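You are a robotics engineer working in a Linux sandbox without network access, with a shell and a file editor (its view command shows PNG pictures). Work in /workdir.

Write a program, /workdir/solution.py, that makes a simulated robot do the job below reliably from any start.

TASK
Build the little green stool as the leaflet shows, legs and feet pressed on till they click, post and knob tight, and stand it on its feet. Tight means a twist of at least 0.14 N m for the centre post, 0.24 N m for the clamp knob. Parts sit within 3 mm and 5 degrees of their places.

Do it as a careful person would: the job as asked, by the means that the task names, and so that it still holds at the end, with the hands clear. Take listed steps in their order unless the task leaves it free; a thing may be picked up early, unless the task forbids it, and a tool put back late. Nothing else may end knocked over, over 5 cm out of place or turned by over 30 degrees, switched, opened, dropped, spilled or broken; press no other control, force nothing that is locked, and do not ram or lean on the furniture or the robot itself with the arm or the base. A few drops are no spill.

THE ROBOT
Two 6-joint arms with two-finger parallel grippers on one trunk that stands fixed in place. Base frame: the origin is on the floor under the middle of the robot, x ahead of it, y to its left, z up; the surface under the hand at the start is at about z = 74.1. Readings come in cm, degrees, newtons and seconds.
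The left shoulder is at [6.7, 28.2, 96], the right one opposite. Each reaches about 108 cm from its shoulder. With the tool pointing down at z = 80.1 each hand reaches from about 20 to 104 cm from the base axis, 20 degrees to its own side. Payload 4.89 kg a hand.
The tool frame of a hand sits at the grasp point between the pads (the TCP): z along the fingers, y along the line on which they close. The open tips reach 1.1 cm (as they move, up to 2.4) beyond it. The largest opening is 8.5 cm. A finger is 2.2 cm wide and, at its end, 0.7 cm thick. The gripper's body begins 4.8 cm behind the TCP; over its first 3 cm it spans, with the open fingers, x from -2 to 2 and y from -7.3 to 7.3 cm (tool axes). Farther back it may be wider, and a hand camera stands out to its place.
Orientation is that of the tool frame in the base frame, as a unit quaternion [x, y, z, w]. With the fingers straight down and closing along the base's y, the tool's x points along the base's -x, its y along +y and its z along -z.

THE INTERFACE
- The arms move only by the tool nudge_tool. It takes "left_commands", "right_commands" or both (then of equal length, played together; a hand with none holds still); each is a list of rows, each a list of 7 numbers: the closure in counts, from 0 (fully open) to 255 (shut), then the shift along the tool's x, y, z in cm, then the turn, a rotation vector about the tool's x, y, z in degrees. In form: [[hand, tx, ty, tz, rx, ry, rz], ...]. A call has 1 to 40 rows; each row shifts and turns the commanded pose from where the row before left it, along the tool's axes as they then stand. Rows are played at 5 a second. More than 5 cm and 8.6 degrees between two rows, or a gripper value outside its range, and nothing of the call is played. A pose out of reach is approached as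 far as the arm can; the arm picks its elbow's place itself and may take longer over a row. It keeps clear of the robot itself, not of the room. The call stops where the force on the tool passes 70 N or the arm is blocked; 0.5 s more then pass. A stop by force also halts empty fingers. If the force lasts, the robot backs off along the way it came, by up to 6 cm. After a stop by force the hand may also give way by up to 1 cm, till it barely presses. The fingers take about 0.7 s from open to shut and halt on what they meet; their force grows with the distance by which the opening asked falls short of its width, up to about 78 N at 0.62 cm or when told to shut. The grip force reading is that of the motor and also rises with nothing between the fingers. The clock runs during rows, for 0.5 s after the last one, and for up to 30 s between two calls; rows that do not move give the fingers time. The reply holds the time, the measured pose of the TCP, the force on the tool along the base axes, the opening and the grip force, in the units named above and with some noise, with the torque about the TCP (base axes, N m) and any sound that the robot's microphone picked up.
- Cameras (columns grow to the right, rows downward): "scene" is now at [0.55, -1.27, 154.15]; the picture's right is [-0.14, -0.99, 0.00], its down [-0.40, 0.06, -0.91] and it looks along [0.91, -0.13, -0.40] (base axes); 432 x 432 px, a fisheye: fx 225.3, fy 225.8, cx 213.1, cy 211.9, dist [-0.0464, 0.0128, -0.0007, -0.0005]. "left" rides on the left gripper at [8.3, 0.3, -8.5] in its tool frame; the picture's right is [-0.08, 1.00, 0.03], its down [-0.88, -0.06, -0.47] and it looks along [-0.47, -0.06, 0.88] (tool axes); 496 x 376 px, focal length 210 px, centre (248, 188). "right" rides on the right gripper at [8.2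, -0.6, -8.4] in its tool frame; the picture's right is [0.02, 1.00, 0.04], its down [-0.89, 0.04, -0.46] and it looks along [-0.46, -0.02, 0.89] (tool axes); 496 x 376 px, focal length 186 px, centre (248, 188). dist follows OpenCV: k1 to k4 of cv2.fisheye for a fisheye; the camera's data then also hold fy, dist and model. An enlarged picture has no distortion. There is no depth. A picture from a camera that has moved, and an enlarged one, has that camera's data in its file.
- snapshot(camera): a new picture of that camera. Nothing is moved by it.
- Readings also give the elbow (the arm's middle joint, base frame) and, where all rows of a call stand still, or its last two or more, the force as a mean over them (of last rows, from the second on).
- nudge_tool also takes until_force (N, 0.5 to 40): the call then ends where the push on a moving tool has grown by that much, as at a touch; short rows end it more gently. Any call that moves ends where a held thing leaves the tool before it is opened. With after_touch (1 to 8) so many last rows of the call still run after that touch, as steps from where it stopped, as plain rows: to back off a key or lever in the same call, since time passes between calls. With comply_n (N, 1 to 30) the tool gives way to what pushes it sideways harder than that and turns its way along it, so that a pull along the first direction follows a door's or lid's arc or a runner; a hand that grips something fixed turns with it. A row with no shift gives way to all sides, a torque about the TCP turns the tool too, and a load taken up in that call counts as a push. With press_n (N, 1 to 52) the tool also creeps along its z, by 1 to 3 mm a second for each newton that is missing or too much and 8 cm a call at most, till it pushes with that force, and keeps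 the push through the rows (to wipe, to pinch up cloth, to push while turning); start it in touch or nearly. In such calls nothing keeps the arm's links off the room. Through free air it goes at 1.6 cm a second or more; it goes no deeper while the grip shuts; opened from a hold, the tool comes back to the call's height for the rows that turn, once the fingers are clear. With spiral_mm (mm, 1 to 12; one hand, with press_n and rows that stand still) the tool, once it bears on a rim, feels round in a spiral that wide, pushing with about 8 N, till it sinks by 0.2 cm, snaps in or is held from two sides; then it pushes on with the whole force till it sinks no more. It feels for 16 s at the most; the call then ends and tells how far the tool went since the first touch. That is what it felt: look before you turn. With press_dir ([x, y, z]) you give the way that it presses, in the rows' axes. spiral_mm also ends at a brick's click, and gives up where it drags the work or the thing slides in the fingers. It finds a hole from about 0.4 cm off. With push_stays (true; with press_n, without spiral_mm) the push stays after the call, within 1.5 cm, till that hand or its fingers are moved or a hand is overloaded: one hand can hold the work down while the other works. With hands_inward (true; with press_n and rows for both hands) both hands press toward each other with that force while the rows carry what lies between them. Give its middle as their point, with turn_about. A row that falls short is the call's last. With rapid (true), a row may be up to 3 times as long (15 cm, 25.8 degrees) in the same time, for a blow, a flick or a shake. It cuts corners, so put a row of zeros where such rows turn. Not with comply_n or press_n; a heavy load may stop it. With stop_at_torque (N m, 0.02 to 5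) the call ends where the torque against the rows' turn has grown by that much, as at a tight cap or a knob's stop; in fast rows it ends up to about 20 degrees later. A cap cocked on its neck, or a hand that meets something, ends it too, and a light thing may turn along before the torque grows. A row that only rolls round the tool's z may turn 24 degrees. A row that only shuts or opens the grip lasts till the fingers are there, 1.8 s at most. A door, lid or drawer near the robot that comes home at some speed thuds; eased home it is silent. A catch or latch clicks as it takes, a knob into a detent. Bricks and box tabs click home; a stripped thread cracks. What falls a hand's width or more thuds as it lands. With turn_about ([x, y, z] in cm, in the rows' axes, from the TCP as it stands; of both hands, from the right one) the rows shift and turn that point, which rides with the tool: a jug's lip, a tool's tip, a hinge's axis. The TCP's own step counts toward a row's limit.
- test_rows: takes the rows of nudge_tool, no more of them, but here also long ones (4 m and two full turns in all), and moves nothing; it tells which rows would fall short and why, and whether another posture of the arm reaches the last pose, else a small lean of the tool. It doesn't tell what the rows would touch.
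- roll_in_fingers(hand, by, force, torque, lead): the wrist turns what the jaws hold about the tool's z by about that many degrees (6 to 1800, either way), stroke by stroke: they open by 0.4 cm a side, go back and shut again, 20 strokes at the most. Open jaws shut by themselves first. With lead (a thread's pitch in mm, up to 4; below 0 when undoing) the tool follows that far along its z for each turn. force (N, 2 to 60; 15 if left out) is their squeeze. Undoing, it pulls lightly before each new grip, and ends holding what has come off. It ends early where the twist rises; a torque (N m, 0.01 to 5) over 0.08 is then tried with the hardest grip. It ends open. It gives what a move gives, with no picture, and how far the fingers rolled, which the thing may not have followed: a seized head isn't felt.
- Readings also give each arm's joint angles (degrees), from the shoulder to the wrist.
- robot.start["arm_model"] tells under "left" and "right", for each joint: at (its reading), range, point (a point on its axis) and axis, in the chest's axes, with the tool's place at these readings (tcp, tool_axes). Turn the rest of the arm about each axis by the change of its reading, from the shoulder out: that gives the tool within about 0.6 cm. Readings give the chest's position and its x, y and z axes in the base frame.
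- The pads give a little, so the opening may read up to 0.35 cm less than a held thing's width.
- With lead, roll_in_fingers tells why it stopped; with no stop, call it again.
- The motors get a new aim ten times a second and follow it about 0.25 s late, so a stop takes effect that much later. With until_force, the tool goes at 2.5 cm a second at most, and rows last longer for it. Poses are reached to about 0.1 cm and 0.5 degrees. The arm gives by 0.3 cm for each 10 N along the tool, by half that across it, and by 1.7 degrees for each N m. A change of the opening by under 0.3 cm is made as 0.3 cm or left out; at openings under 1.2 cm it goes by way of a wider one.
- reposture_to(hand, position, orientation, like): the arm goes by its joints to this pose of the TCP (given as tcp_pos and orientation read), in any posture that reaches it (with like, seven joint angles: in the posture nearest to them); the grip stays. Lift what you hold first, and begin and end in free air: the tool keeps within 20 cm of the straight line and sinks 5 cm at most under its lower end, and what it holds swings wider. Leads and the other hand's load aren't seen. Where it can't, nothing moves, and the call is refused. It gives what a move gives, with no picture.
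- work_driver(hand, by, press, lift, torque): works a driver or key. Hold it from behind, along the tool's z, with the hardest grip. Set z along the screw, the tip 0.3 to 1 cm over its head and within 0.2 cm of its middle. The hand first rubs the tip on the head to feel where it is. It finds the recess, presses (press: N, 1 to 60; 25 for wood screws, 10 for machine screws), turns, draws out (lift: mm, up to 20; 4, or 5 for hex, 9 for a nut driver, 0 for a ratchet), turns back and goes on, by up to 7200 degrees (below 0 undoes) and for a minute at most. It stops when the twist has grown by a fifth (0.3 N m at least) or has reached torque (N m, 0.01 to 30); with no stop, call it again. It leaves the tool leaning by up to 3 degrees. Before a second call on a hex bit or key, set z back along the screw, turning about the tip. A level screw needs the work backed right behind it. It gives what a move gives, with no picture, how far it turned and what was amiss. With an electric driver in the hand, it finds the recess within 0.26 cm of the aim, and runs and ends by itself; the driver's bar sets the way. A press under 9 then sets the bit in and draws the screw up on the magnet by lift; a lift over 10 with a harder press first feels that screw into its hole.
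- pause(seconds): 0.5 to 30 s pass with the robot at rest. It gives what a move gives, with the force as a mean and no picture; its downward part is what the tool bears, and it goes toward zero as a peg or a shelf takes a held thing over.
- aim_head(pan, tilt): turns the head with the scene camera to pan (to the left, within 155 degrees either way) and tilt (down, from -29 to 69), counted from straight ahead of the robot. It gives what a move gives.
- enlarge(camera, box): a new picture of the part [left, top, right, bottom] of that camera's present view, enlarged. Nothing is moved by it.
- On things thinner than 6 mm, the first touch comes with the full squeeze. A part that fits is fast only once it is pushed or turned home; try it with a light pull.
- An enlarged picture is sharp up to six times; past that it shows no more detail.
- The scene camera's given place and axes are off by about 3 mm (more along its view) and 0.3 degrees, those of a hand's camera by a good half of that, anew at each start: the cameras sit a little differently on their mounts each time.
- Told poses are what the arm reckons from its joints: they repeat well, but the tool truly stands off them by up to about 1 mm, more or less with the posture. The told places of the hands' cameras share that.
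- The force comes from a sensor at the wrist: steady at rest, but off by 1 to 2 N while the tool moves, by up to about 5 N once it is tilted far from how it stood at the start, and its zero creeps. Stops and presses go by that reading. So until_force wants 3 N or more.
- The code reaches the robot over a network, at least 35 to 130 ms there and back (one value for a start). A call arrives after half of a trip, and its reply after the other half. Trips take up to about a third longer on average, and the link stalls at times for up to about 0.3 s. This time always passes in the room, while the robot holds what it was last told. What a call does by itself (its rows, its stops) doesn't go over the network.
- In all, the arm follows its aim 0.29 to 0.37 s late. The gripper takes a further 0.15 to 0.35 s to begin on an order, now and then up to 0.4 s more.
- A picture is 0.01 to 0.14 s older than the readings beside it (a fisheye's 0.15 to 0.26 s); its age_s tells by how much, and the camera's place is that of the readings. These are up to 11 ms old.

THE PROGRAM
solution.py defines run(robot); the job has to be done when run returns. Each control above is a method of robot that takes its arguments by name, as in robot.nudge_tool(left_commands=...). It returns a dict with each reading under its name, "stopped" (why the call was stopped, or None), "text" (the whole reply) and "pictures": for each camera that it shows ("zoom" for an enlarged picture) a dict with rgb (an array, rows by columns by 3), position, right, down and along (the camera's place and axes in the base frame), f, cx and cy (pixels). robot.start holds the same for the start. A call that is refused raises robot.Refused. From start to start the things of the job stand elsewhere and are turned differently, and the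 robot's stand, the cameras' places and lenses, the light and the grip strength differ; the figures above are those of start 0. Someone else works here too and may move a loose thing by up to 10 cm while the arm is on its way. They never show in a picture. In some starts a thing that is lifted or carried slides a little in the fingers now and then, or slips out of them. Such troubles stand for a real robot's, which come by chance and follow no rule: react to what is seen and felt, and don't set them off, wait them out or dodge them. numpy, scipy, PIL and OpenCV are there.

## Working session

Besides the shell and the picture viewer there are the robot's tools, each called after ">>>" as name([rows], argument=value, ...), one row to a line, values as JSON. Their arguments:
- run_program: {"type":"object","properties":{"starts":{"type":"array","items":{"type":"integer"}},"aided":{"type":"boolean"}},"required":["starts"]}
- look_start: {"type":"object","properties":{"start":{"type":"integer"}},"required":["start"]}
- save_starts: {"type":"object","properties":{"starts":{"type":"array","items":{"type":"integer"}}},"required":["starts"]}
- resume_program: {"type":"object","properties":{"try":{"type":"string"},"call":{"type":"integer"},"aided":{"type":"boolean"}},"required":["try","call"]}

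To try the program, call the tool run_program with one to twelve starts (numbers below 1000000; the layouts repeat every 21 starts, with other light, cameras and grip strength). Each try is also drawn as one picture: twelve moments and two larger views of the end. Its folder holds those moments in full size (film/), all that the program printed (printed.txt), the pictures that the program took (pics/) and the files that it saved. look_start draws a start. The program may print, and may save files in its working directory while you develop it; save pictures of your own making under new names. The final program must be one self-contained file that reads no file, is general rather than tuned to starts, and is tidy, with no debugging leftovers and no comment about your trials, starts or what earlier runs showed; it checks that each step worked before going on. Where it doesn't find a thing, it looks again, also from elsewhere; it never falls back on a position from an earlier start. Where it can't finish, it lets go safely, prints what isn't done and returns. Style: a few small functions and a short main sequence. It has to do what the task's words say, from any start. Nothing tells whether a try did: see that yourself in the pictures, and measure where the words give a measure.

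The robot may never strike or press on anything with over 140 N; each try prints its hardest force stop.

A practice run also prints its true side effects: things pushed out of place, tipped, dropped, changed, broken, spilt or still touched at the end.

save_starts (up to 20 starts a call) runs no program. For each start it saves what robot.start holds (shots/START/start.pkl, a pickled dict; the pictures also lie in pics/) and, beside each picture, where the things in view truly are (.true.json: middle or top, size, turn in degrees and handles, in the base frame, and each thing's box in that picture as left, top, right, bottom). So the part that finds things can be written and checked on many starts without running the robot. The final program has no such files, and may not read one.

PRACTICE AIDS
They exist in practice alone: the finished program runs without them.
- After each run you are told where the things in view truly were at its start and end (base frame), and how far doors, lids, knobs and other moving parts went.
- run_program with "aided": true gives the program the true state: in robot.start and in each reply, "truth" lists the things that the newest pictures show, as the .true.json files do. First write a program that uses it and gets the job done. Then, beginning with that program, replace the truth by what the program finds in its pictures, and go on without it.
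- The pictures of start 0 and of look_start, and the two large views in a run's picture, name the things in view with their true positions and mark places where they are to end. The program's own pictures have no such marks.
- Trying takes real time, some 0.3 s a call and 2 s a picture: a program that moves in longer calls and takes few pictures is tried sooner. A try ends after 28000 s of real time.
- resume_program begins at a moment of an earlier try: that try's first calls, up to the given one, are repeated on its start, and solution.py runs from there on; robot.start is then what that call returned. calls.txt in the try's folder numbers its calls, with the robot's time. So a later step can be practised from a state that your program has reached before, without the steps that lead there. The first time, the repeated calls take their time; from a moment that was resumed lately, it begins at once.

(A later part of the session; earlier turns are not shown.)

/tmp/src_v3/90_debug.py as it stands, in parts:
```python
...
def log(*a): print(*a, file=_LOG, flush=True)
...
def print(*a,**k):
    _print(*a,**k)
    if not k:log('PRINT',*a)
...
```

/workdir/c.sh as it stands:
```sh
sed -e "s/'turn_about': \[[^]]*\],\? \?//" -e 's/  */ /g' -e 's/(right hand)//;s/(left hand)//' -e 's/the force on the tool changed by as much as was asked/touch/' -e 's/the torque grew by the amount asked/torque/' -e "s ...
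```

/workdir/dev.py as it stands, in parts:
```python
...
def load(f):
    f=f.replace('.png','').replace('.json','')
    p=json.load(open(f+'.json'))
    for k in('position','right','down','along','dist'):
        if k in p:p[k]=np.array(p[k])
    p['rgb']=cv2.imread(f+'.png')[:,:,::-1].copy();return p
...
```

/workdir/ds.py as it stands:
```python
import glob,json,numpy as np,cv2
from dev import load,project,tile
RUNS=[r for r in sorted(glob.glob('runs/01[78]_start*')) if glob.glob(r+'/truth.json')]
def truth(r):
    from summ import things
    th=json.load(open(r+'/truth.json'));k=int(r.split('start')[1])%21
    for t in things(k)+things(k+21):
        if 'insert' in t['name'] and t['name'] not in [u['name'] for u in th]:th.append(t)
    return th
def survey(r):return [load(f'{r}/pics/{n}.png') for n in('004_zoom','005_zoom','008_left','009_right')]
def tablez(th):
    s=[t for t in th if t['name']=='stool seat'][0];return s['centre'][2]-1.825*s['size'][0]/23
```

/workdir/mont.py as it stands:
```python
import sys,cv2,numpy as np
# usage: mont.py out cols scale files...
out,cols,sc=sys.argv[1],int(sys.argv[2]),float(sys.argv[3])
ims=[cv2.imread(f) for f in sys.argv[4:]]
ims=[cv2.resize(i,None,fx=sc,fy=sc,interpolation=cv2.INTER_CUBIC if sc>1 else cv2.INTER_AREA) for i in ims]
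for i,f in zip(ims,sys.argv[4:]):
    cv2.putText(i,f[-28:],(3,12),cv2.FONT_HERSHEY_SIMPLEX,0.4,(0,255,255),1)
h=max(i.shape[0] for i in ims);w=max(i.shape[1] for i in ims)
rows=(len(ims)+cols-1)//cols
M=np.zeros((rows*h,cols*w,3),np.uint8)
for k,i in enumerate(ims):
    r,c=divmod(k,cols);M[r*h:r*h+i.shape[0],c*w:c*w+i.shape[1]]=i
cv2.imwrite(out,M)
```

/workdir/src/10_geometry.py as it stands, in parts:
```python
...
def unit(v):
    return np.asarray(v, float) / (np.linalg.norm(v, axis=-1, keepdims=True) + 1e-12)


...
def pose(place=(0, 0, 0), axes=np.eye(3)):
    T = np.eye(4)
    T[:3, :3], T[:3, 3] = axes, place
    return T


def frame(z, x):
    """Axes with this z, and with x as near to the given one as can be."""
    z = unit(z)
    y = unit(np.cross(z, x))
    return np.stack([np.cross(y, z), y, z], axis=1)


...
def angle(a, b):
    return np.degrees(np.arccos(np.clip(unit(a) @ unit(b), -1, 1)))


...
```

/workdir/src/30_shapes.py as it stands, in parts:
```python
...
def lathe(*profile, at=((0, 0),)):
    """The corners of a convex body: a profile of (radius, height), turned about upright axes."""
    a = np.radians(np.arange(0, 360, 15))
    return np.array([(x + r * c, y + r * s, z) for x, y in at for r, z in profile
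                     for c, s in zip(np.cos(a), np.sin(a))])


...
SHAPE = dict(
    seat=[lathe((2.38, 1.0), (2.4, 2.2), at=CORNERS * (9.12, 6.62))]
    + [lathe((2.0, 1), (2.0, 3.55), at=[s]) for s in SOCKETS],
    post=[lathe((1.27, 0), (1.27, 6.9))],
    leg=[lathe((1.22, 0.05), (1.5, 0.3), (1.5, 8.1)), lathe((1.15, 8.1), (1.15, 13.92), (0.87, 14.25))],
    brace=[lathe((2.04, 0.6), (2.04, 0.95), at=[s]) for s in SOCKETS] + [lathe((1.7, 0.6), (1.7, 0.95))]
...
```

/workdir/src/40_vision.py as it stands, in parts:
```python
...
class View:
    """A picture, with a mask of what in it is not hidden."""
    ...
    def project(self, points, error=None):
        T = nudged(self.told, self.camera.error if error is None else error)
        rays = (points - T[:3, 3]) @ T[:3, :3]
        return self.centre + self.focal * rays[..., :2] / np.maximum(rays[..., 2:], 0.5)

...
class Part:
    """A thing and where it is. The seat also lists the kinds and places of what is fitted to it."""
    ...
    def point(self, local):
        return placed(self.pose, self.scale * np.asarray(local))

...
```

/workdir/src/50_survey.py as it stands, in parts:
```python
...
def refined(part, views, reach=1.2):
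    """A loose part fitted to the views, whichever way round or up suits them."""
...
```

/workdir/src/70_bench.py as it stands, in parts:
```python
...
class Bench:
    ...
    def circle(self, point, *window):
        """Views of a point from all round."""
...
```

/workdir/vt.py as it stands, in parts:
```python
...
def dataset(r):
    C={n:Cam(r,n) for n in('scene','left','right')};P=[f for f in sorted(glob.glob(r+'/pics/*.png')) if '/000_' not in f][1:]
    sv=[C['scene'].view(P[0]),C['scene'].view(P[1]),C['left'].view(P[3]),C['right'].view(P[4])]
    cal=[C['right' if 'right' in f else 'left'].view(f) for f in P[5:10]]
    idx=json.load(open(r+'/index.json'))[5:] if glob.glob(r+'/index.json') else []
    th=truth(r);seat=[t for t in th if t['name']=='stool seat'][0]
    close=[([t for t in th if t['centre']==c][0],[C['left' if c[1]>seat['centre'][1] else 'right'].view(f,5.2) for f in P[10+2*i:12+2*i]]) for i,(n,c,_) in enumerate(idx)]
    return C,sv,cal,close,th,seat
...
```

```bash
cd /workdir && ls runs/029_start49/ | grep v0 | head -30 | tr '\n' ' '; sed -n '108,170p' runs/029_start49/log.txt | grep -v '^     ' | sh c.sh 170 | tail -32; python mont.py /tmp/m.png 1 1 runs/029_start49/v010*_load.jpg runs/029_start49/v0122_fast.jpg
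```

```text
v0028_survey.jpg v0057_survey.jpg v0067_survey.jpg v0072_seen.jpg v0086_seen.jpg v0093_load.jpg v0098_load.jpg v0105_load.jpg v0109_load.jpg v0112_seat.jpg v0122_fast.jpg v0137_survey.jpg v0150_survey.jpg v0163_survey.jpg v0176_survey.jpg v0189_survey.jpg v0202_survey.jpg v0215_survey.jpg v0228_survey.jpg  #78 t150 R11 [71.99, -19.67, 81.09] F[0.1, -0.6, -0.3] Mz-0.01 op3.69/31 q7=-52
 #79 t154 {until_force: 7} R17 [72.05, -19.65, 78.8] F[-1.8, -0.1, 5.7] Mz0.02 op3.69/31 q7=-52 stopped in row 16 : touch
 #80 t155 R1 [72.05, -19.65, 78.8] F[-0.6, -0.3, -0.1] Mz0.01 op5.55/0 q7=-52
 #81 t157 R4 [72.04, -19.64, 83.81] F[-0.1, -0.8, -1.0] Mz0.0 op5.55/0 q7=-52
== pick post real 161
GRASP left post [66.14 22.21 77.28] [-0. 0.01 -1. ] w4.3 held [ 1.15 -0. 1.23]
 #82 t161 R14 [47.85, -32.83, 120.01] F[0.1, -0.2, -0.3] Mz-0.01 op5.55/0 q7=-5
 #83 t164 L13 [60.17, 21.6, 91.25] F[-0.7, 0.9, 1.1] Mz0.01 op6.51/0 q7=-78
 #85 t167 L8 [66.1, 22.18, 84.76] F[-0.4, 0.3, 0.9] Mz0.03 op6.51/0 q7=-79
SEEN post [66.13 19.77 75.81] ax[ 0.07 -0.99 -0.07] q0.87 ERR[-0. 0.05 -0.26] tilt94/90 q2 0.94
GRASP left post [65.98 21.9 77.21] [-0.01 0.07 -1. ] w4.3 held [1.15 0. 1.23]
 #87 t169 L2 [66.04, 21.35, 84.68] F[-0.6, 0.7, 1.4] Mz-0.02 op4.32/0 q7=-77
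 #88 t171 L3 [65.96, 21.62, 80.9] F[-0.5, 0.1, 2.2] Mz-0.01 op4.32/0 q7=-78
 #89 t173 {until_force: 5} L10 [65.96, 21.87, 77.22] F[-0.8, 0.4, 1.3] Mz0.0 op4.32/0 q7=-78
 #90 t175 L1 [65.96, 21.87, 77.23] F[-0.7, 0.4, 1.3] Mz0.0 op2.49/31 q7=-78
 #91 t177 L5 [65.92, 21.86, 81.22] F[-0.5, 0.8, 0.0] Mz0.01 op2.49/31 q7=-78
LOAD post [66.06 19.98 80.14] ax[ 0.07 -0.99 -0.11] q0.79 ERR[-0.07 0.27 0.04] tilt96/90 held [1.44 0.02 0.8 ] [-1. -0.01 0.04]
== hand_over real 179
 #94 t181 L15 [83.99, 13.1, 93.18] F[0.7, 1.5, -0.4] Mz-0.09 op2.49/30 q7=-92
 #95 t184 R15 [83.94, 2.45, 102.32] F[-2.2, -2.4, 0.0] Mz-0.2 op4.35/0 q7=14
LOAD post [84.42 11.82 92.71] ax[-0. -0.66 0.75] q0.24 ERR[ 0.42 1.11 -1.4 ] tilt41/40 held [1.44 0.02 0.8 ] [-1. -0.01 0.04]
 #99 t186 R3 [83.91, 4.82, 99.95] F[-2.1, -2.4, 0.5] Mz-0.18 op4.35/0 q7=16
 #100 t189 {until_force: 8} R12 [83.96, 8.79, 96.14] F[-1.5, -2.8, 0.5] Mz-0.12 op4.35/0 q7=20
 #101 t191 R1 [83.99, 8.67, 96.11] F[-2.0, -4.9, 0.6] Mz-0.2 op2.52/31 q7=20
 #102 t193 L1 [83.99, 13.11, 93.23] F[0.9, 1.1, -0.4] Mz-0.13 op4.35/0 q7=-92
 #103 t194 L4 [83.93, 17.44, 97.31] F[0.8, 1.4, -0.4] Mz-0.11 op4.35/0 q7=-97
LOAD post [83.88 10.78 94.13] ax[ 0.01 -0.72 0.69] q0.61 ERR[-0.12 -0.08 -0.03] tilt46/45 held [ 0.19 -0.06 6.21] [-0.02 0. -1. ]
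== line_up real 200
 #106 t198 L15 [47.96, 32.84, 120.13] F[-0.7, 0.1, 0.4] Mz0.01 op4.35/0 q7=-6
 #107 t203 R19 [77.0, -10.81, 84.85] F[-0.1, -0.5, -0.4] Mz0.01 op2.49/31 q7=-67
LOAD post [ 77.05 -11.05 81.85] ax[-0.02 -0.1 1. ] q0.75 ERR[ 0.03 -0.34 -0.14] tilt6/1 held [ 0.02 -0.13 6.38] [ 0.08 0.01 -1. ]
 #110 t206 R9 [76.41, -10.89, 84.92] F[0.2, -0.7, -0.7] Mz0.02 op2.49/30 q7=-156
```

View /tmp/m.png

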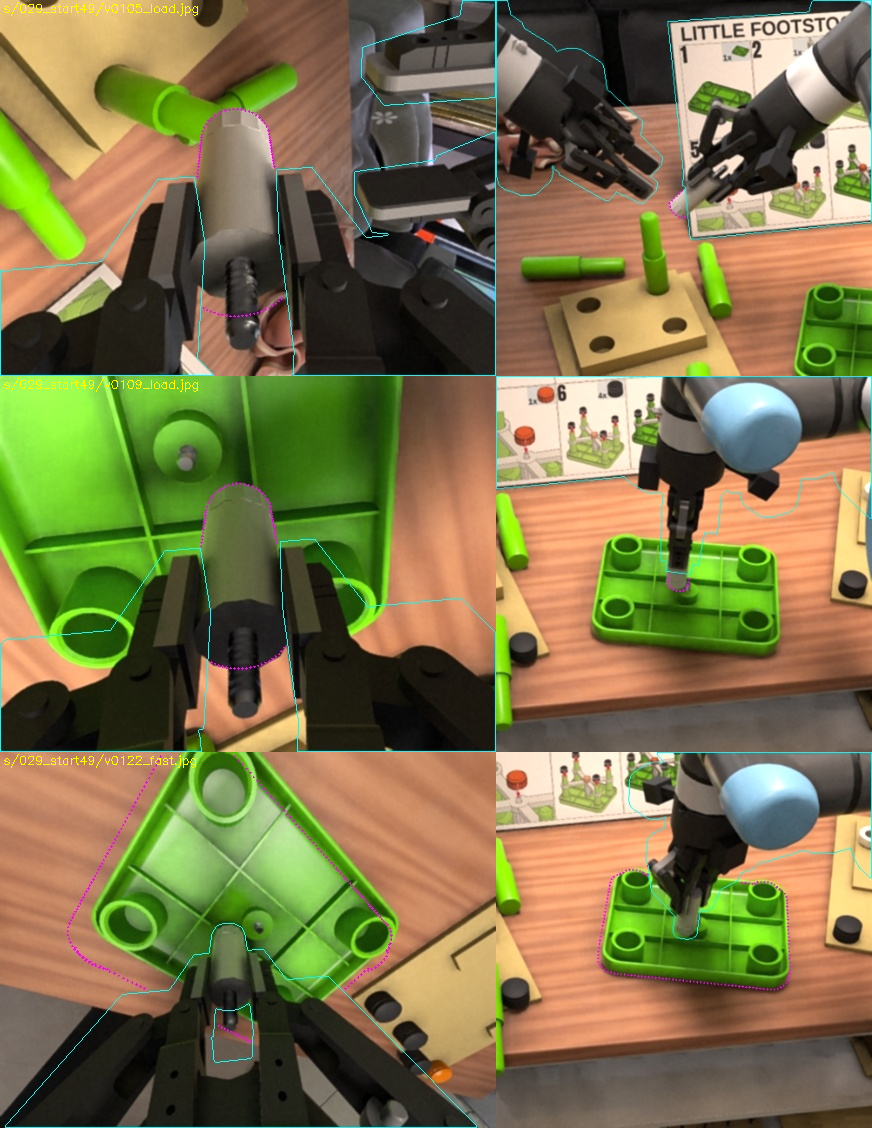

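```bash
cd /workdir && cat > st2.py <<'EOF'
import re,glob,sys,numpy as np
kind=sys.argv[1]
for f in sorted(sum([glob.glob(f'runs/{b}_*/log.txt') for b in sys.argv[2:]],[])):
    L=open(f).read().split('\n')
    for i,l in enumerate(L):
        if l.startswith('HOME'):
            lo=[x for x in L[:i] if x.startswith('LOAD')][-1];se=[x for x in L[:i] if x.startswith('SEAT')][-1]
            if lo.split()[1]!=kind:continue
            h=float(l.strip(' ]').split()[-1]);z=[]
            for x in L[i+1:i+4]:
                m=re.search(r'[LR]\d+ \[.*?, .*?, (.*?)\] .*op(\S+)',x)
                if m:z.append(('S' if 'spiral' in x else '')+'%.2f'%(float(m[1])-h));g=m[2]
            fa=[x for x in L[i:i+25] if x.startswith('FAST')][:1]
            print(re.sub(' +',' ',f"{f[5:-8].replace('start','')} {lo[lo.index(' q'):]} seat{(re.search(r'ERR(.*?])',se) or '  ')[1]} {' '.join(z)} {g} {fa and fa[0].split()[1][0]+fa[0][fa[0].index(' q'):][:6] or ''}"))
EOF
python st2.py post 022 029
```

```text
022_13 q0.69 ERR[-0.04 -0.3 -0.1 ] tilt1/4 held [ 0.16 -0.12 6.73] [ 0.07 0.01 -1. ] seat[0. 0.06 0. ] 0.57 0.44 0.42 2.59/52 T q0.82
022_14 q0.77 ERR[-0.04 -0.28 -0.1 ] tilt4/0 held [-0.02 0.02 6.29] [ 0.06 -0. -1. ] seat[ 0.01 -0.02 -0.01] 0.24 0.12 0.12 2.47/30 T q0.73
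022_15 q0.68 ERR[-0.03 -0.18 -0.09] tilt2/2 held [-0.13 -0.01 6.87] [ 0.02 -0. -1. ] seat[0.06 0.07 0.06] 0.20 0.07 0.09 2.57/30 T q0.86
022_16 q0.74 ERR[-0.05 -0.27 0.05] tilt2/5 held [ 0.04 -0.05 6.5 ] [ 0.08 0. -1. ] seat[-0.08 -0.07 -0.01] 0.64 0.47 0.46 2.53/62 T q0.83
022_17 q0.68 ERR[-0.12 -0.27 -0.05] tilt1/3 held [ 0.18 -0.16 6.74] [ 0.06 0.02 -1. ] seat[0.07 0.16 0.08] 0.40 0.24 0.26 2.59/70 T q0.90
022_18 q0.58 ERR[ 0.07 -0.01 0.25] tilt6/8 held [ 0.14 -0.15 6.51] [-0.02 0.01 -1. ] seat[0.06 0. 0.03] 0.61 0.50 0.51 2.6/30 T q0.77
022_40 q0.84 ERR[-0.04 -0.24 -0.04] tilt1/3 held [ 0.19 -0.08 7.15] [ 0.05 0.02 -1. ] seat[-0.11 -0.05 -0.02] 0.49 0.37 0.36 2.65/39 T q0.83
022_45 q0.79 ERR[-0. -0.08 -0.17] tilt1/3 held [ 0.01 -0.08 6.73] [ 0.05 0.01 -1. ] seat[-0.11 0.05 0.08] 0.15 0.03 0.05 2.55/30 T q0.85
029_19 q0.79 ERR[-0.01 -0.41 0.01] tilt4/0 held [-0.1 0.01 6.71] [ 0.07 -0. -1. ] seat[-0.02 -0.06 -0.04] 0.50 0.38 0.39 2.63/51 T q0.80
029_20 q0.69 ERR[0.15 0.33 0.28] tilt1/6 held [0.03 0.35 6.18] [ 0.09 -0.03 -1. ] seat[-0.02 -0.02 0.06] 0.64 0.47 0.48 2.64/36 T q0.86
029_45 q0.82 ERR[ 0.06 -0.05 -0.1 ] tilt2/4 held [ 0. -0.14 7.07] [ 0.06 0.01 -1. ] seat[-0.11 0.06 0.09] 0.34 0.22 0.23 2.55/30 T q0.86
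029_47 q0.68 ERR[ 0.03 -0.22 -0.08] tilt2/1 held [ 0.19 -0.08 6.58] [ 0.04 0.01 -1. ] seat[0.03 0.02 0.03] 0.30 0.19 0.20 2.52/56 T q0.81
029_48 q0.72 ERR[-0.14 -0.25 0.03] tilt2/5 held [0.11 0.04 7. ] [ 0.04 0.01 -1. ] seat[-0.3 -0.09 0. ] 1.15 S0.45 0.36 2.56/72 T q0.73
029_49 q0.75 ERR[ 0.03 -0.34 -0.14] tilt6/1 held [ 0.02 -0.13 6.38] [ 0.08 0.01 -1. ] seat[-0.17 0.12 -0.03] 0.99 S-0.15 -0.41 2.49/31 T q0.29
029_50 q0.67 ERR[ 0.03 0.06 -0.44] tilt3/3 held [0.09 0.02 7.06] [ 0.05 -0. -1. ] seat[ 0.11 0.12 -0.41] 0.81 S0.73 0.55 2.48/32 T q0.79
029_51 q0.64 ERR[ 0.14 -0.15 -0.2 ] tilt2/3 held [ 0.02 -0.19 6.71] [ 0.07 0.02 -1. ] seat[0.17 0.05 0.09] 0.35 0.21 0.22 2.57/83 T q0.92
029_52 q0.71 ERR[-0.02 -0.25 -0.02] tilt0/4 held [ 0.07 -0.19 6.7 ] [ 0.07 0.02 -1. ] seat[0.07 0.01 0.03] 0.32 0.18 0.21 2.53/58 T q0.87
029_53 q0.64 ERR[0.16 0.42 0.2 ] tilt4/4 held [ 0.21 -0.13 7.24] [-0.14 0. -0.99] seat[-0.12 0.1 0.02] 1.49 S0.73 0.75 2.62/45 F q0.83
029_53 q0.58 ERR[0.15 0.54 0.45] tilt2/8 held [ 0.21 -0.12 7.12] [-0.15 0. -0.99] seat[-0.06 0.05 0. ] 1.61 S0.88 0.88 2.62/45 
029_53 q0.60 ERR[0.11 0.55 0.47] tilt2/9 held [ 0.29 -0.05 7.01] [-0.18 -0. -0.98] seat[-0.12 0.07 -0. ] 1.78 S1.05 1.05 2.62/45 
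029_53 q0.77 ERR[0.04 0.24 0. ] tilt2/2 held [ 0.25 -0.01 6.58] [ 0.03 0.01 -1. ] seat[ 0.02 -0.07 -0. ] 0.43 0.32 0.34 2.62/45 T q0.76
029_54 q0.82 ERR[-0.01 -0.34 0.05] tilt3/8 held [-0.01 0.02 6.44] [ 0.07 -0. -1. ] seat[-0.02 0.02 -0.06] 0.38 0.27 0.27 2.48/77 T q0.91
029_55 q0.73 ERR[-0.03 -0.21 -0.07] tilt0/3 held [-0.04 0.01 6.46] [ 0.07 -0. -1. ] seat[-0. 0.05 0. ] 0.45 0.34 0.35 2.61/31 T q0.80
```

```bash
cd /workdir && grep -h -m1 -A12 '"centre post"' shots/0/pics/*scene.true.json | tr -d '\n ' | cut -c1-300; echo; for s in 49 53 19; do grep -n 'SEEN post\|LOAD post' -B1 runs/029_start$s/log.txt | grep -o '#[0-9]*\|SEEN\|LOAD' | tr '\n' ' '; echo; done; python mont.py /tmp/m.png 1 1 runs/029_start49/v0086_seen.jpg runs/029_start49/v0093_load.jpg  runs/029_start49/v0098_load.jpg
```

```text
{"time_s":0.0,"things":[{"name":"stoolseat","centre":[76.5,-11.5,75.9],"size":[23.2,18.1,3.7],"yaw":-103.0,"tilt":0,"foot_top_z":[74.1,77.7],"box":[185,282,238,314]},{"name":"crossbrace","centre":[76.2,-54.3,75.8],"size":[21.1,16.1,1.2],"yaw":-158.0,"tilt":5,"foot_top_z":[74.0,77.6],"box":[270,273,3

#86 SEEN #93 LOAD #98 LOAD #105 LOAD #109 LOAD 
#72 SEEN #79 LOAD #84 LOAD #91 LOAD #95 LOAD #113 LOAD #125 LOAD #142 LOAD #152 SEEN #159 LOAD #162 LOAD 
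#57 SEEN #64 LOAD #69 LOAD #76 LOAD #80 LOAD 
```

View /tmp/m.png

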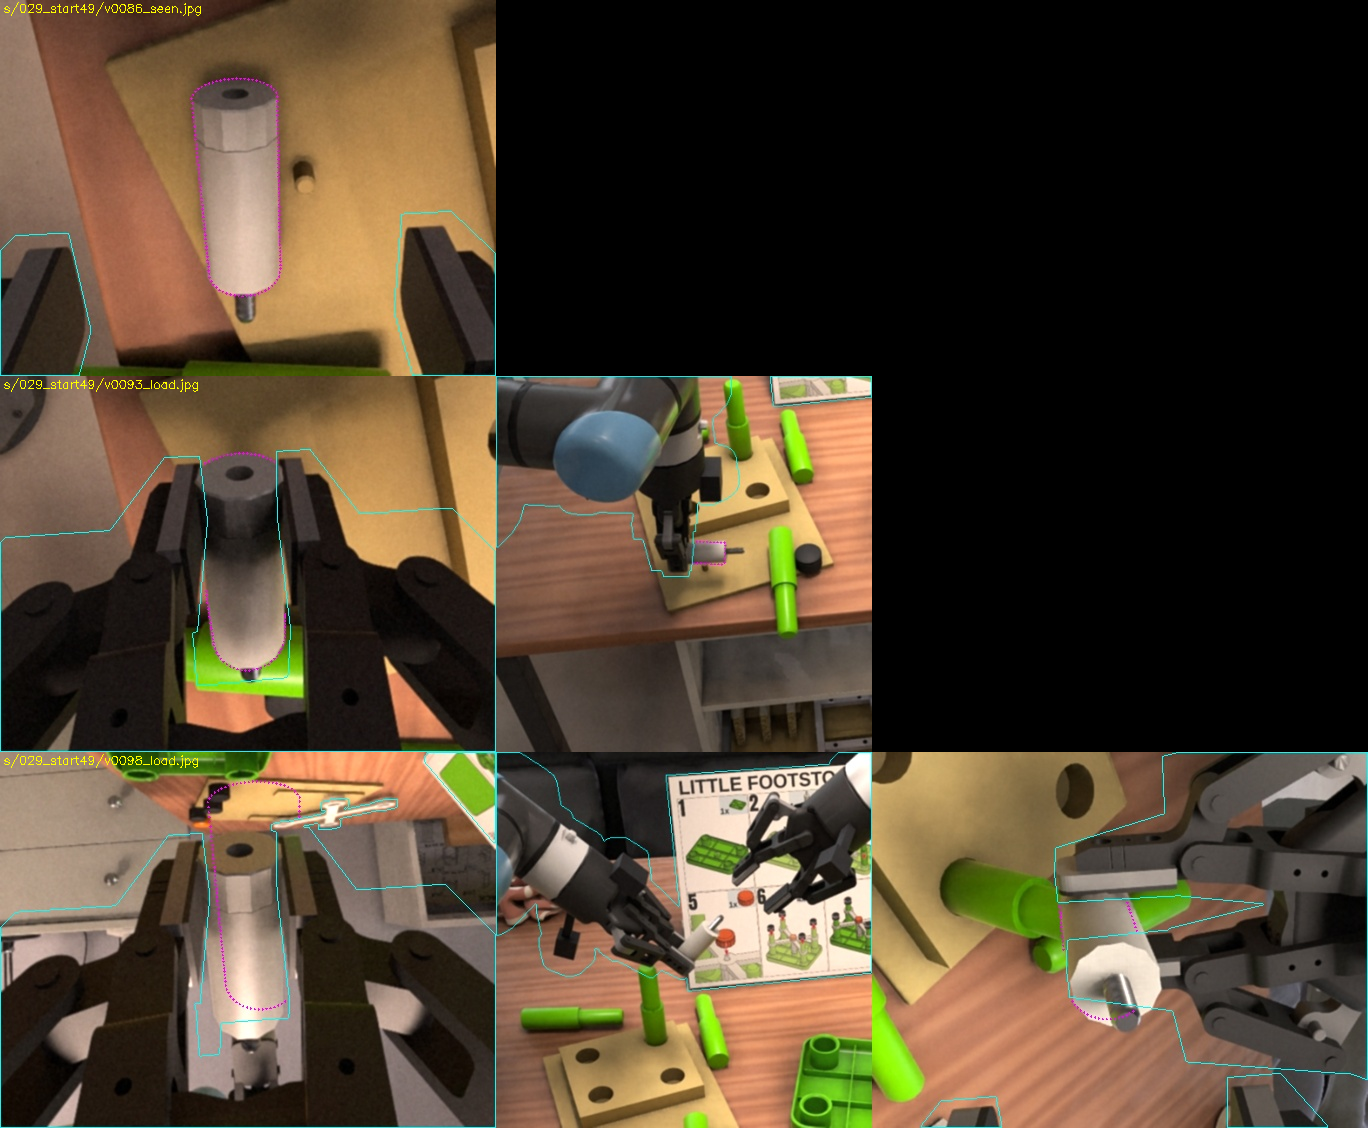

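```bash
cd /workdir && ls runs/029_start49/pics | sed -n '60,75p' | tr '\n' ' '; python - <<'EOF'
import json,glob
for f in sorted(glob.glob('shots/*/pics/*scene.true.json'))[:5]:
    th=json.load(open(f))['things'];print([ (t['name'][-4:],t['size']) for t in th if t['name'] in('centre post','stool seat','clamp knob')])
EOF
python st2.py leg 029 | cut -c1-150 | awk 'NR%2'
```

```text
066_zoom.png 069_left.json 069_left.png 070_right.json 070_right.png 078_zoom.json 078_zoom.png 079_zoom.json 079_zoom.png 082_left.json 082_left.png 083_right.json 083_right.png 087_zoom.json 087_zoom.png 089_zoom.json [('seat', [23.2, 18.1, 3.7]), ('post', [2.6, 2.6, 9.0]), ('knob', [3.5, 3.5, 1.8])]
[('seat', [23.0, 18.0, 3.6]), ('post', [2.6, 2.6, 8.9]), ('knob', [3.4, 3.4, 1.8])]
[('seat', [22.3, 17.5, 3.5]), ('post', [2.5, 2.5, 8.6]), ('knob', [3.3, 3.3, 1.8])]
[('seat', [23.8, 18.7, 3.8]), ('post', [2.7, 2.7, 9.2]), ('knob', [3.6, 3.6, 1.9])]
[('seat', [22.2, 17.4, 3.5]), ('post', [2.5, 2.5, 8.6]), ('knob', [3.3, 3.3, 1.8])]
029_19 q0.95 ERR[ 0.06 -0.23 0.07] tilt0/1 held [ 0.35 -0.03 12.36] [-0.01 -0. -1. ] seat[-0.01 0.03 -0.03] 3.37 S0.27 0.14 2.45/51 
029_19 q0.88 ERR[ 0.02 -0.06 -0.14] tilt2/2 held [ 0.1 0.07 14.43] [-0.01 -0.01 -1. ] seat[-0.1 -0.22 -0.04] 3.15 S0.07 -0.10 2.41/51 
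029_20 q0.95 ERR[-0.04 -0.02 0.12] tilt1/1 held [ 0.12 -0. 12.41] [-0.01 0. -1. ] seat[-0.1 -0.08 0.06] 0.10 -0.03 -0.03 2.4/36 
029_20 q0.97 ERR[-0.07 0.26 -0.01] tilt1/0 held [ 0.42 -0.1 12.13] [-0.03 0. -1. ] seat[-0.07 0.07 0.03] 0.09 -0.04 -0.04 2.4/36 
029_45 q0.90 ERR[ 0.05 0.08 -0.23] tilt0/0 held [ 1.96 0.01 12.19] [-0.17 -0. -0.99] seat[ 0.05 -0.02 0.07] 0.03 -0.49 -0.49 2.37/30 
029_45 q0.98 ERR[-0.03 0.09 -0.02] tilt0/1 held [ 0.08 -0.01 11.9 ] [-0.01 -0. -1. ] seat[-0.03 0.01 0.06] 0.12 -0.04 -0.02 2.32/30 
029_47 q0.98 ERR[0.02 0.15 0.08] tilt1/1 held [ 0.19 0.07 11.93] [ 0. -0.01 -1. ] seat[-0.13 -0. 0.02] 0.16 0.04 0.02 2.28/56 
029_47 q0.91 ERR[-0.01 0.11 -0.1 ] tilt1/1 held [-0.1 0.01 11.93] [-0. -0. -1.] seat[-0.03 0.02 -0.01] 0.01 -0.13 -0.13 2.33/56 
029_48 q0.92 ERR[0.04 0.11 0.08] tilt1/1 held [ 0.25 -0.01 12.07] [-0. 0. -1.] seat[-0.09 0.03 -0.01] 0.16 0.18 0.18 4.08/0 
029_48 q0.98 ERR[0.11 0.14 0.04] tilt1/1 held [ 0.27 0.01 12. ] [-0.02 0. -1. ] seat[-0.02 -0.04 -0.04] 3.12 S0.00 0.00 2.37/71 
029_50 q0.97 ERR[ 0. -0.03 -0.16] tilt2/1 held [ 0.13 0.02 11.73] [-0.02 -0. -1. ] seat[ 0.08 0.14 -0.41] 0.20 -0.24 -0.21 2.29/32 
029_50 q0.96 ERR[-0.03 0.26 -0.01] tilt1/0 held [ 0.49 -0.02 11.6 ] [-0.02 -0. -1. ] seat[ 0.12 0.26 -0.38] 2.98 S0.25 -0.02 2.29/32 
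029_51 q0.94 ERR[0.16 0.25 0.08] tilt1/1 held [ 2.17 0.08 12.11] [-0.16 -0. -0.99] seat[0.21 0.01 0.08] 0.18 0.09 0.06 2.35/82 
029_51 q0.96 ERR[0.18 0.23 0.12] tilt1/1 held [ 0.32 -0.02 12.05] [-0.01 0. -1. ] seat[0.2 0.12 0.05] 0.12 -0.03 0.06 2.35/83 
029_52 q0.55 ERR[-0.12 -0.1 -0.08] tilt1/0 held [-1.63 0.11 11.59] [ 0.16 -0. -0.99] seat[-0.03 0.11 0.02] 0.21 0.21 0.30 4.11/0 
029_52 q0.89 ERR[-0.01 0.09 -0.06] tilt1/1 held [ 0.07 0.01 11.76] [-0.01 -0. -1. ] seat[-0.19 0.06 -0.01] -0.13 -0.13 -0.13 4.11/0 
029_53 q0.95 ERR[-0.05 0.09 -0.06] tilt1/1 held [ 0.12 -0.11 12.44] [ 0.01 0.01 -1. ] seat[-0.12 0.07 -0.01] 0.25 0.10 0.11 2.45/45 
029_53 q0.95 ERR[ 0.04 -0.04 -0.11] tilt0/0 held [ 0.2 -0.03 12.51] [-0.01 0. -1. ] seat[-0.04 0.08 -0.03] 3.10 S0.13 0.11 2.45/45 
029_54 q0.93 ERR[ 0.01 0.01 -0.03] tilt2/2 held [ 0. 0.04 11.57] [-0.01 -0.01 -1. ] seat[-0.04 0.02 -0.08] 0.13 0.00 0.00 2.28/77 
029_54 q0.98 ERR[-0.03 0.11 -0.15] tilt1/1 held [ 0.22 0.04 11.86] [-0.03 -0.01 -1. ] seat[ 0.08 -0.05 -0.09] 0.06 -0.06 -0.04 2.28/77 
029_55 q0.94 ERR[ 0.05 0.1 -0.09] tilt0/0 held [-0.06 0. 12.53] [-0.01 0. -1. ] seat[ 0.04 -0.01 -0.02] 0.12 -0.05 -0.04 2.42/30 
029_55 q0.99 ERR[-0.1 0.19 0.03] tilt1/1 held [ 0.43 -0.04 12.57] [-0.02 -0. -1. ] seat[ 0.06 -0. -0.03] 3.21 S0.15 -0.01 2.42/31 
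```

```bash
cd /workdir && grep -m3 SURVEY runs/029_start49/log.txt; ls runs/029_start49/pics | grep png | sed -n '36,50p' | tr '\n' ' '; cat > t18.py <<'EOF'
from vt import *
class C:error=np.zeros(6)
import pickle
r='runs/029_start49';err=pickle.load(open(sorted(glob.glob(r+'/state*'))[-1],'rb'))['err'];print(err)
for f in sorted(glob.glob(r+'/pics/1[01]*_zoom.png')):
    p=load(f);print(f,p['position'],p['f'],p['rgb'].shape)
EOF
python t18.py
```

```text
SURVEY table 74.19 scale 0.968 
SURVEY table 74.16 scale 0.968 
SURVEY table 74.01 scale 0.970 
083_right.png 087_zoom.png 089_zoom.png 104_zoom.png 106_zoom.png 113_zoom.png 114_zoom.png 118_zoom.png 119_zoom.png 120_zoom.png 127_zoom.png 128_zoom.png 132_zoom.png 133_zoom.png 135_right.png [array([-0.08, -0.03,  0.31, -0.2 , -0.07, -0.02]), array([ 0.1 , -0.03,  0.04, -0.  ,  0.04,  0.01]), array([ 0.22, -0.05,  0.36,  0.07,  0.14,  0.03])]
runs/029_start49/pics/104_zoom.png [59.82 29.59 99.64] 817.4 (376, 496, 3)
runs/029_start49/pics/106_zoom.png [65.75 30.19 93.09] 631.3 (376, 496, 3)
runs/029_start49/pics/113_zoom.png [65.7  29.3  90.08] 422.7 (376, 496, 3)
runs/029_start49/pics/114_zoom.png [ -0.24   0.01 151.32] 978.4 (432, 432, 3)
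runs/029_start49/pics/118_zoom.png [84.28 24.65 93.18] 408.3 (376, 496, 3)
runs/029_start49/pics/119_zoom.png [ -0.25   0.01 151.32] 989.2 (432, 432, 3)
```

```bash
cd /workdir && cat > t18.py <<'EOF'
from vt import *
class C:error=np.zeros(6)
import pickle
r='runs/029_start49';err=pickle.load(open(sorted(glob.glob(r+'/state*'))[-1],'rb'))['err']
ims=[]
for e in(err[2],np.zeros(6)):
    C.error=e;v=View(load(r+'/pics/127_zoom.png'),C);ax=unit([0,-.707,.707]);c=np.array([83.88,10.78,94.13])+ax*.92-[-.12,-.08,-.03]
    p=Part('post',pose(c-4.45*.97*ax,frame(ax,X)),.97);im=np.uint8(np.clip(v.rgb[...,::-1]*1.8,0,255)).copy()
    for u in v.project(p.point(np.vstack([lathe((1.27,0),(1.27,6.9),(.3,8.9))]))):cv2.circle(im,tuple(np.int32(u*8+4)),8,(255,0,255),-1,shift=3)
    ims.append(im)
cv2.imwrite('/tmp/m.png',np.hstack(ims))
EOF
python t18.py
```

```text
(no output)
```

View /tmp/m.png

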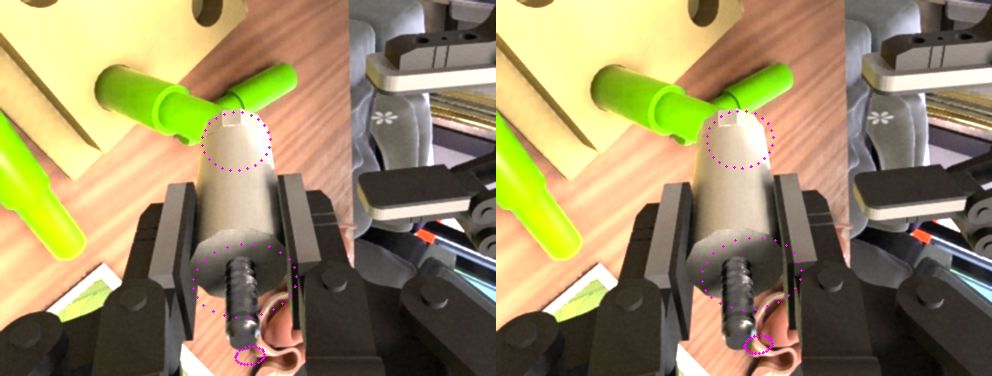

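```bash
cd /workdir && python - <<'EOF'
import glob,pickle,numpy as np
np.set_printoptions(precision=2,suppress=True,linewidth=200)
E=np.array([pickle.load(open(sorted(glob.glob(r+'/state*'))[-1],'rb'))['err'] for r in glob.glob('runs/029_*')+glob.glob('runs/022_*')])
print(E.mean(0));print(E.std(0))
EOF
cat runs/029_start49/pics/127_zoom.json; echo; cat runs/029_start49/pics/135_right.json
```

```text
[[-0.02 -0.17  0.35 -0.17 -0.01 -0.07]
 [ 0.06 -0.14 -0.05  0.06  0.02 -0.04]
 [ 0.12 -0.06  0.1   0.04  0.05 -0.  ]]
[[0.11 0.14 0.23 0.13 0.19 0.11]
 [0.09 0.1  0.15 0.08 0.05 0.1 ]
 [0.09 0.11 0.25 0.08 0.06 0.05]]
{"position": [75.47, 2.84, 102.18], "right": [0.0366, 0.6224, 0.7819], "down": [0.8587, -0.4197, 0.2939], "along": [0.5111, 0.6607, -0.5499], "f": 454.4, "cx": 280.1, "cy": 143.2, "age_s": 0.024}
{"position": [84.03, -12.39, 94.12], "right": [-0.21, -0.9733, 0.0925], "down": [-0.8723, 0.2293, 0.4318], "along": [-0.4415, 0.0099, -0.8972], "f": 197.9, "cx": 248.0, "cy": 188.0, "age_s": 0.051}
```

```bash
cd /workdir && cat > t18.py <<'EOF'
from vt import *
import pickle
W=pickle.load(open('/tmp/W.pkl','rb'));D=[]
for r in RUNS:
    C,sv,cal,close,th,t=dataset(r)
    for n,e in W[r][1].items():C[n].error=e
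    p=[Part(*p) for p in W[r][0] if p[0]=='post'][0]
    D+=[(p,u,vs) for u,vs in close if u['name']=='centre post']
print(len(D))
for rad,L in itertools.product((1.22,1.27),(6.4,6.6,6.75,6.9)):
    SHAPE['post']=[lathe((rad,0),(rad,L))];o=[]
    for p,u,vs in D:
        q=refined(p,vs);e=q.point(4.45*Z)-u['centre'];o.append([q.quality,e@q.axis,e[2],angle(q.axis,Z)-u['tilt']])
    print(rad,L,np.median(o,0),np.median(np.abs(o-np.median(o,0)),0))
EOF
python t18.py
```

```text
14
1.22 6.4 [ 0.7   0.22  0.07 -0.22] [0.04 0.04 0.14 1.65]
1.22 6.6 [ 0.76  0.05  0.02 -0.24] [0.04 0.07 0.11 0.55]
1.22 6.75 [ 0.73 -0.   -0.02  1.41] [0.04 0.04 0.14 1.38]
1.22 6.9 [ 0.66  0.   -0.15  3.51] [0.04 0.04 0.13 2.96]
1.27 6.4 [ 0.83  0.22 -0.08 -0.12] [0.04 0.13 0.11 1.01]
1.27 6.6 [ 0.9   0.04 -0.15 -0.3 ] [0.03 0.06 0.08 0.73]
1.27 6.75 [ 0.88  0.02 -0.19  0.86] [0.02 0.05 0.06 1.49]
1.27 6.9 [ 0.78 -0.05 -0.24  1.81] [0.03 0.1  0.07 2.63]
```

```bash
cd /workdir && python st2.py foot 029 | cut -c1-150 | grep '_48\|_54\|_52\|_45'; for s in 54 52; do grep -n 'foot slipped' -B9 -A6 runs/029_start$s/log.txt | sh c.sh 170; done
```

```text
029_45 q0.81 ERR[-0.01 -0.16 -0.01] tilt0/1 held [-0.04 -0. 2.69] [ 0. 0. -1.] seat[-0. -0.03 0.01] 1.08 S0.06 0.06 3.29/20 
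029_45 q0.84 ERR[-0.03 -0.13 -0.06] tilt0/0 held [-0.13 -0. 2.7 ] [ 0.01 0. -1. ] seat[ 0.07 -0.01 0.02] 0.03 0.03 0.03 5.08/0 
029_45 q0.78 ERR[ 0.02 0.14 -0.1 ] tilt0/1 held [-0.02 -0. 2.72] [ 0. 0. -1.] seat[0.14 0.02 0.02] 1.04 S-0.03 -0.03 3.31/21 
029_45 q0.80 ERR[ 0.03 0.16 -0.07] tilt0/2 held [-0.05 -0. 2.67] [ 0. -0. -1.] seat[0.11 0.04 0.02] 0.04 0.04 0.04 5.08/0 
029_48 q0.33 ERR[0.29 2.23 2.11] tilt0/1 held [-0.01 0. 2.71] [-0.01 0. -1. ] seat[-0.1 -0.05 -0.07] 2.51 S1.81 1.80 3.31/46 
029_48 q0.43 ERR[0.21 1.78 1.34] tilt0/12 held [-0.13 0. 2.33] [-0.01 0. -1. ] seat[-0.05 0.01 -0.09] 2.39 S2.07 2.09 3.31/46 
029_48 q0.45 ERR[0.21 1.69 1.4 ] tilt0/11 held [-0.11 0. 2.25] [-0.01 0. -1. ] seat[-0.09 -0.02 -0.1 ] 2.46 S2.11 2.12 3.31/45 
029_48 q0.71 ERR[0.02 0.03 0.06] tilt0/1 held [-0.06 0. 2.7 ] [ 0.01 -0. -1. ] seat[-0.13 -0.01 -0.09] 0.20 0.21 0.21 5.12/0 
029_48 q0.70 ERR[-0.06 0.04 0.04] tilt0/1 held [-0.08 0. 2.76] [ 0. -0. -1.] seat[-0.03 0.09 -0.1 ] 1.28 S0.15 0.15 3.31/43 
029_48 q0.28 ERR[0.24 2.04 1.88] tilt0/1 held [0.05 0. 2.71] [ 0. 0. -1.] seat[-0.08 0.01 -0.11] 2.35 S2.33 2.34 3.35/46 
029_48 q0.36 ERR[0.26 1.63 1.58] tilt0/1 held [0.07 0. 2.58] [ 0. 0. -1.] seat[-0.07 -0.04 -0.11] 2.46 S2.45 2.45 3.35/46 
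029_48 q0.18 ERR[0.54 1.57 1.51] tilt0/1 held [0.08 0.01 2.58] [ 0. -0. -1.] seat[-0.08 -0. -0.12] 2.47 S2.47 2.47 3.35/46 
029_48 q0.33 ERR[0.1 1.79 1.8 ] tilt1/6 held [0.01 0.01 3.12] [ 0. -0. -1.] seat[-0.1 -0.01 -0.12] 2.59 S2.51 2.51 3.31/44 
029_48 q0.38 ERR[0.17 1.78 1.76] tilt0/0 held [-0.02 0.01 3.22] [ 0. -0. -1.] seat[-0.1 0.04 -0.12] 2.41 S2.39 2.39 3.31/44 
029_48 q0.46 ERR[0.69 1.88 2.07] tilt1/0 held [-0.04 0.01 3.19] [ 0. -0. -1.] seat[-0.07 -0.04 -0.13] 2.44 S2.42 2.42 3.31/44 
029_52 q0.82 ERR[ 0.03 0.08 -0.02] tilt0/1 held [0.02 0. 2.62] [ 0. -0. -1.] seat[-0.01 0.09 -0.04] 0.97 S-0.03 -0.03 3.23/34 
029_52 q0.81 ERR[-0.06 0. -0.09] tilt0/0 held [-0.05 0. 2.61] [-0. -0. -1.] seat[-0.1 0.02 -0.06] 1.03 S0.01 0.03 3.23/36 
029_52 q0.83 ERR[ 0.07 0.13 -0.02] tilt0/0 held [-0.01 0. 2.77] [-0. 0. -1.] seat[ 0.17 0.07 -0.07] 0.08 0.08 0.08 4.95/0 
029_52 q0.82 ERR[-0.03 0.07 -0.07] tilt0/0 held [-0.16 -0. 2.64] [ 0. 0. -1.] seat[ 0.08 0.01 -0.07] 1.15 S0.09 0.08 3.19/35 
029_54 q0.78 ERR[-0.02 -0. -0.17] tilt0/1 held [-0.08 -0.01 2.75] [ 0. 0. -1.] seat[ 0.02 -0.01 -0.11] 0.97 S-0.03 -0.02 3.21/38 
029_54 q0.81 ERR[-0.04 0. -0.12] tilt0/1 held [-0.1 -0. 2.71] [ 0. -0. -1.] seat[ 0. -0.06 -0.05] 0.90 S-0.19 -0.19 3.21/37 
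029_54 q0.83 ERR[ 0.01 -0.01 -0.15] tilt1/2 held [ 0. -0. 2.6] [ 0. -0. -1.] seat[ 0. -0.08 -0.07] -0.04 -0.04 -0.04 4.96/0 
660- #481 t910 {until_force: 5} R10 [68.95, -37.41, 77.11] F[0.2, -0.4, 1.5] Mz0.0 op5.19/0 q7=92
661- #482 t912 R1 [68.95, -37.41, 77.12] F[0.2, -0.4, 1.6] Mz0.01 op3.4/0 q7=92
662- #483 t913 R1 [68.94, -37.41, 77.07] F[0.2, -0.8, 2.3] Mz-0.01 op2.84/10 q7=92
663- #484 t914 R1 [68.94, -37.41, 77.07] F[0.3, -0.9, 2.5] Mz0.01 op2.84/11 q7=92
664- #485 t916 R5 [68.88, -37.39, 81.04] F[-0.9, -1.0, 0.8] Mz-0.01 op2.84/10 q7=92
667-LOAD foot [ 68.87 -37.44 79.45] ax[-0. -0. 1.] q0.84 ERR[-0.03 -0.04 -0.15] tilt0/0 held [-0.02 0. 2.62] [-0. -0. -1.]
668-== line_up real 1174
669:PRINT Mishap: the foot slipped out of the right hand.
670-== free_hands real 1176
671- #489 t921 R1 [72.11, -24.79, 93.43] F[-0.3, -0.7, 1.3] Mz0.01 op4.4/0 q7=-46 heard: thud, thud
672- #490 t923 R5 [72.15, -24.81, 99.41] F[0.5, -0.3, 0.8] Mz-0.01 op4.4/0 q7=-46
673- #491 t926 R11 [47.98, -32.89, 120.0] F[0.5, -1.0, 1.0] Mz-0.01 op4.4/0 q7=-6
466-SEEN foot [ 61.58 -41.15 76.68] ax[ 0.04 -0. 1. ] q0.96 ERR[-0.02 -0.05 -0.02] tilt2/0 q2 0.97
467-GRASP right foot [ 61.63 -41.16 78.19] [-0.04 0. -1. ] w5.2 held [-0. 0. 2.58]
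468- #351 t639 R2 [61.87, -41.15, 85.72] F[0.2, 0.3, 0.2] Mz0.02 op5.13/0 q7=-33
469- #352 t640 R3 [61.79, -41.14, 81.84] F[0.5, 0.2, 0.6] Mz0.01 op5.13/0 q7=-33
470- #353 t643 {until_force: 5} R10 [61.73, -41.17, 78.1] F[0.6, 0.5, 1.0] Mz0.01 op5.13/0 q7=-33
471- #354 t644 R1 [61.73, -41.18, 78.1] F[0.8, 0.1, 0.9] Mz0.01 op3.52/0 q7=-33
472- #355 t647 R1 [61.7, -41.18, 78.15] F[0.7, 0.2, 0.7] Mz0.01 op2.88/6 q7=-33 stopped in row 1 : the held thing left the tool
473- #356 t648 R1 [61.7, -41.18, 78.18] F[0.4, 0.5, 1.5] Mz0.01 op2.97/12 q7=-33 stopped in row 1 : the held thing left the tool
474:PRINT Mishap: the foot slipped out of the right hand.
475-== free_hands real 938
476- #358 t651 R1 [61.67, -41.16, 82.18] F[0.6, 0.3, 0.1] Mz0.0 op4.49/0 q7=-33
477- #359 t652 R4 [61.83, -41.23, 88.21] F[0.6, 0.2, -0.2] Mz0.0 op4.49/0 q7=-33
478- #360 t655 R12 [48.07, -33.0, 119.96] F[0.9, -0.1, 0.0] Mz0.0 op4.49/0 q7=-6
```

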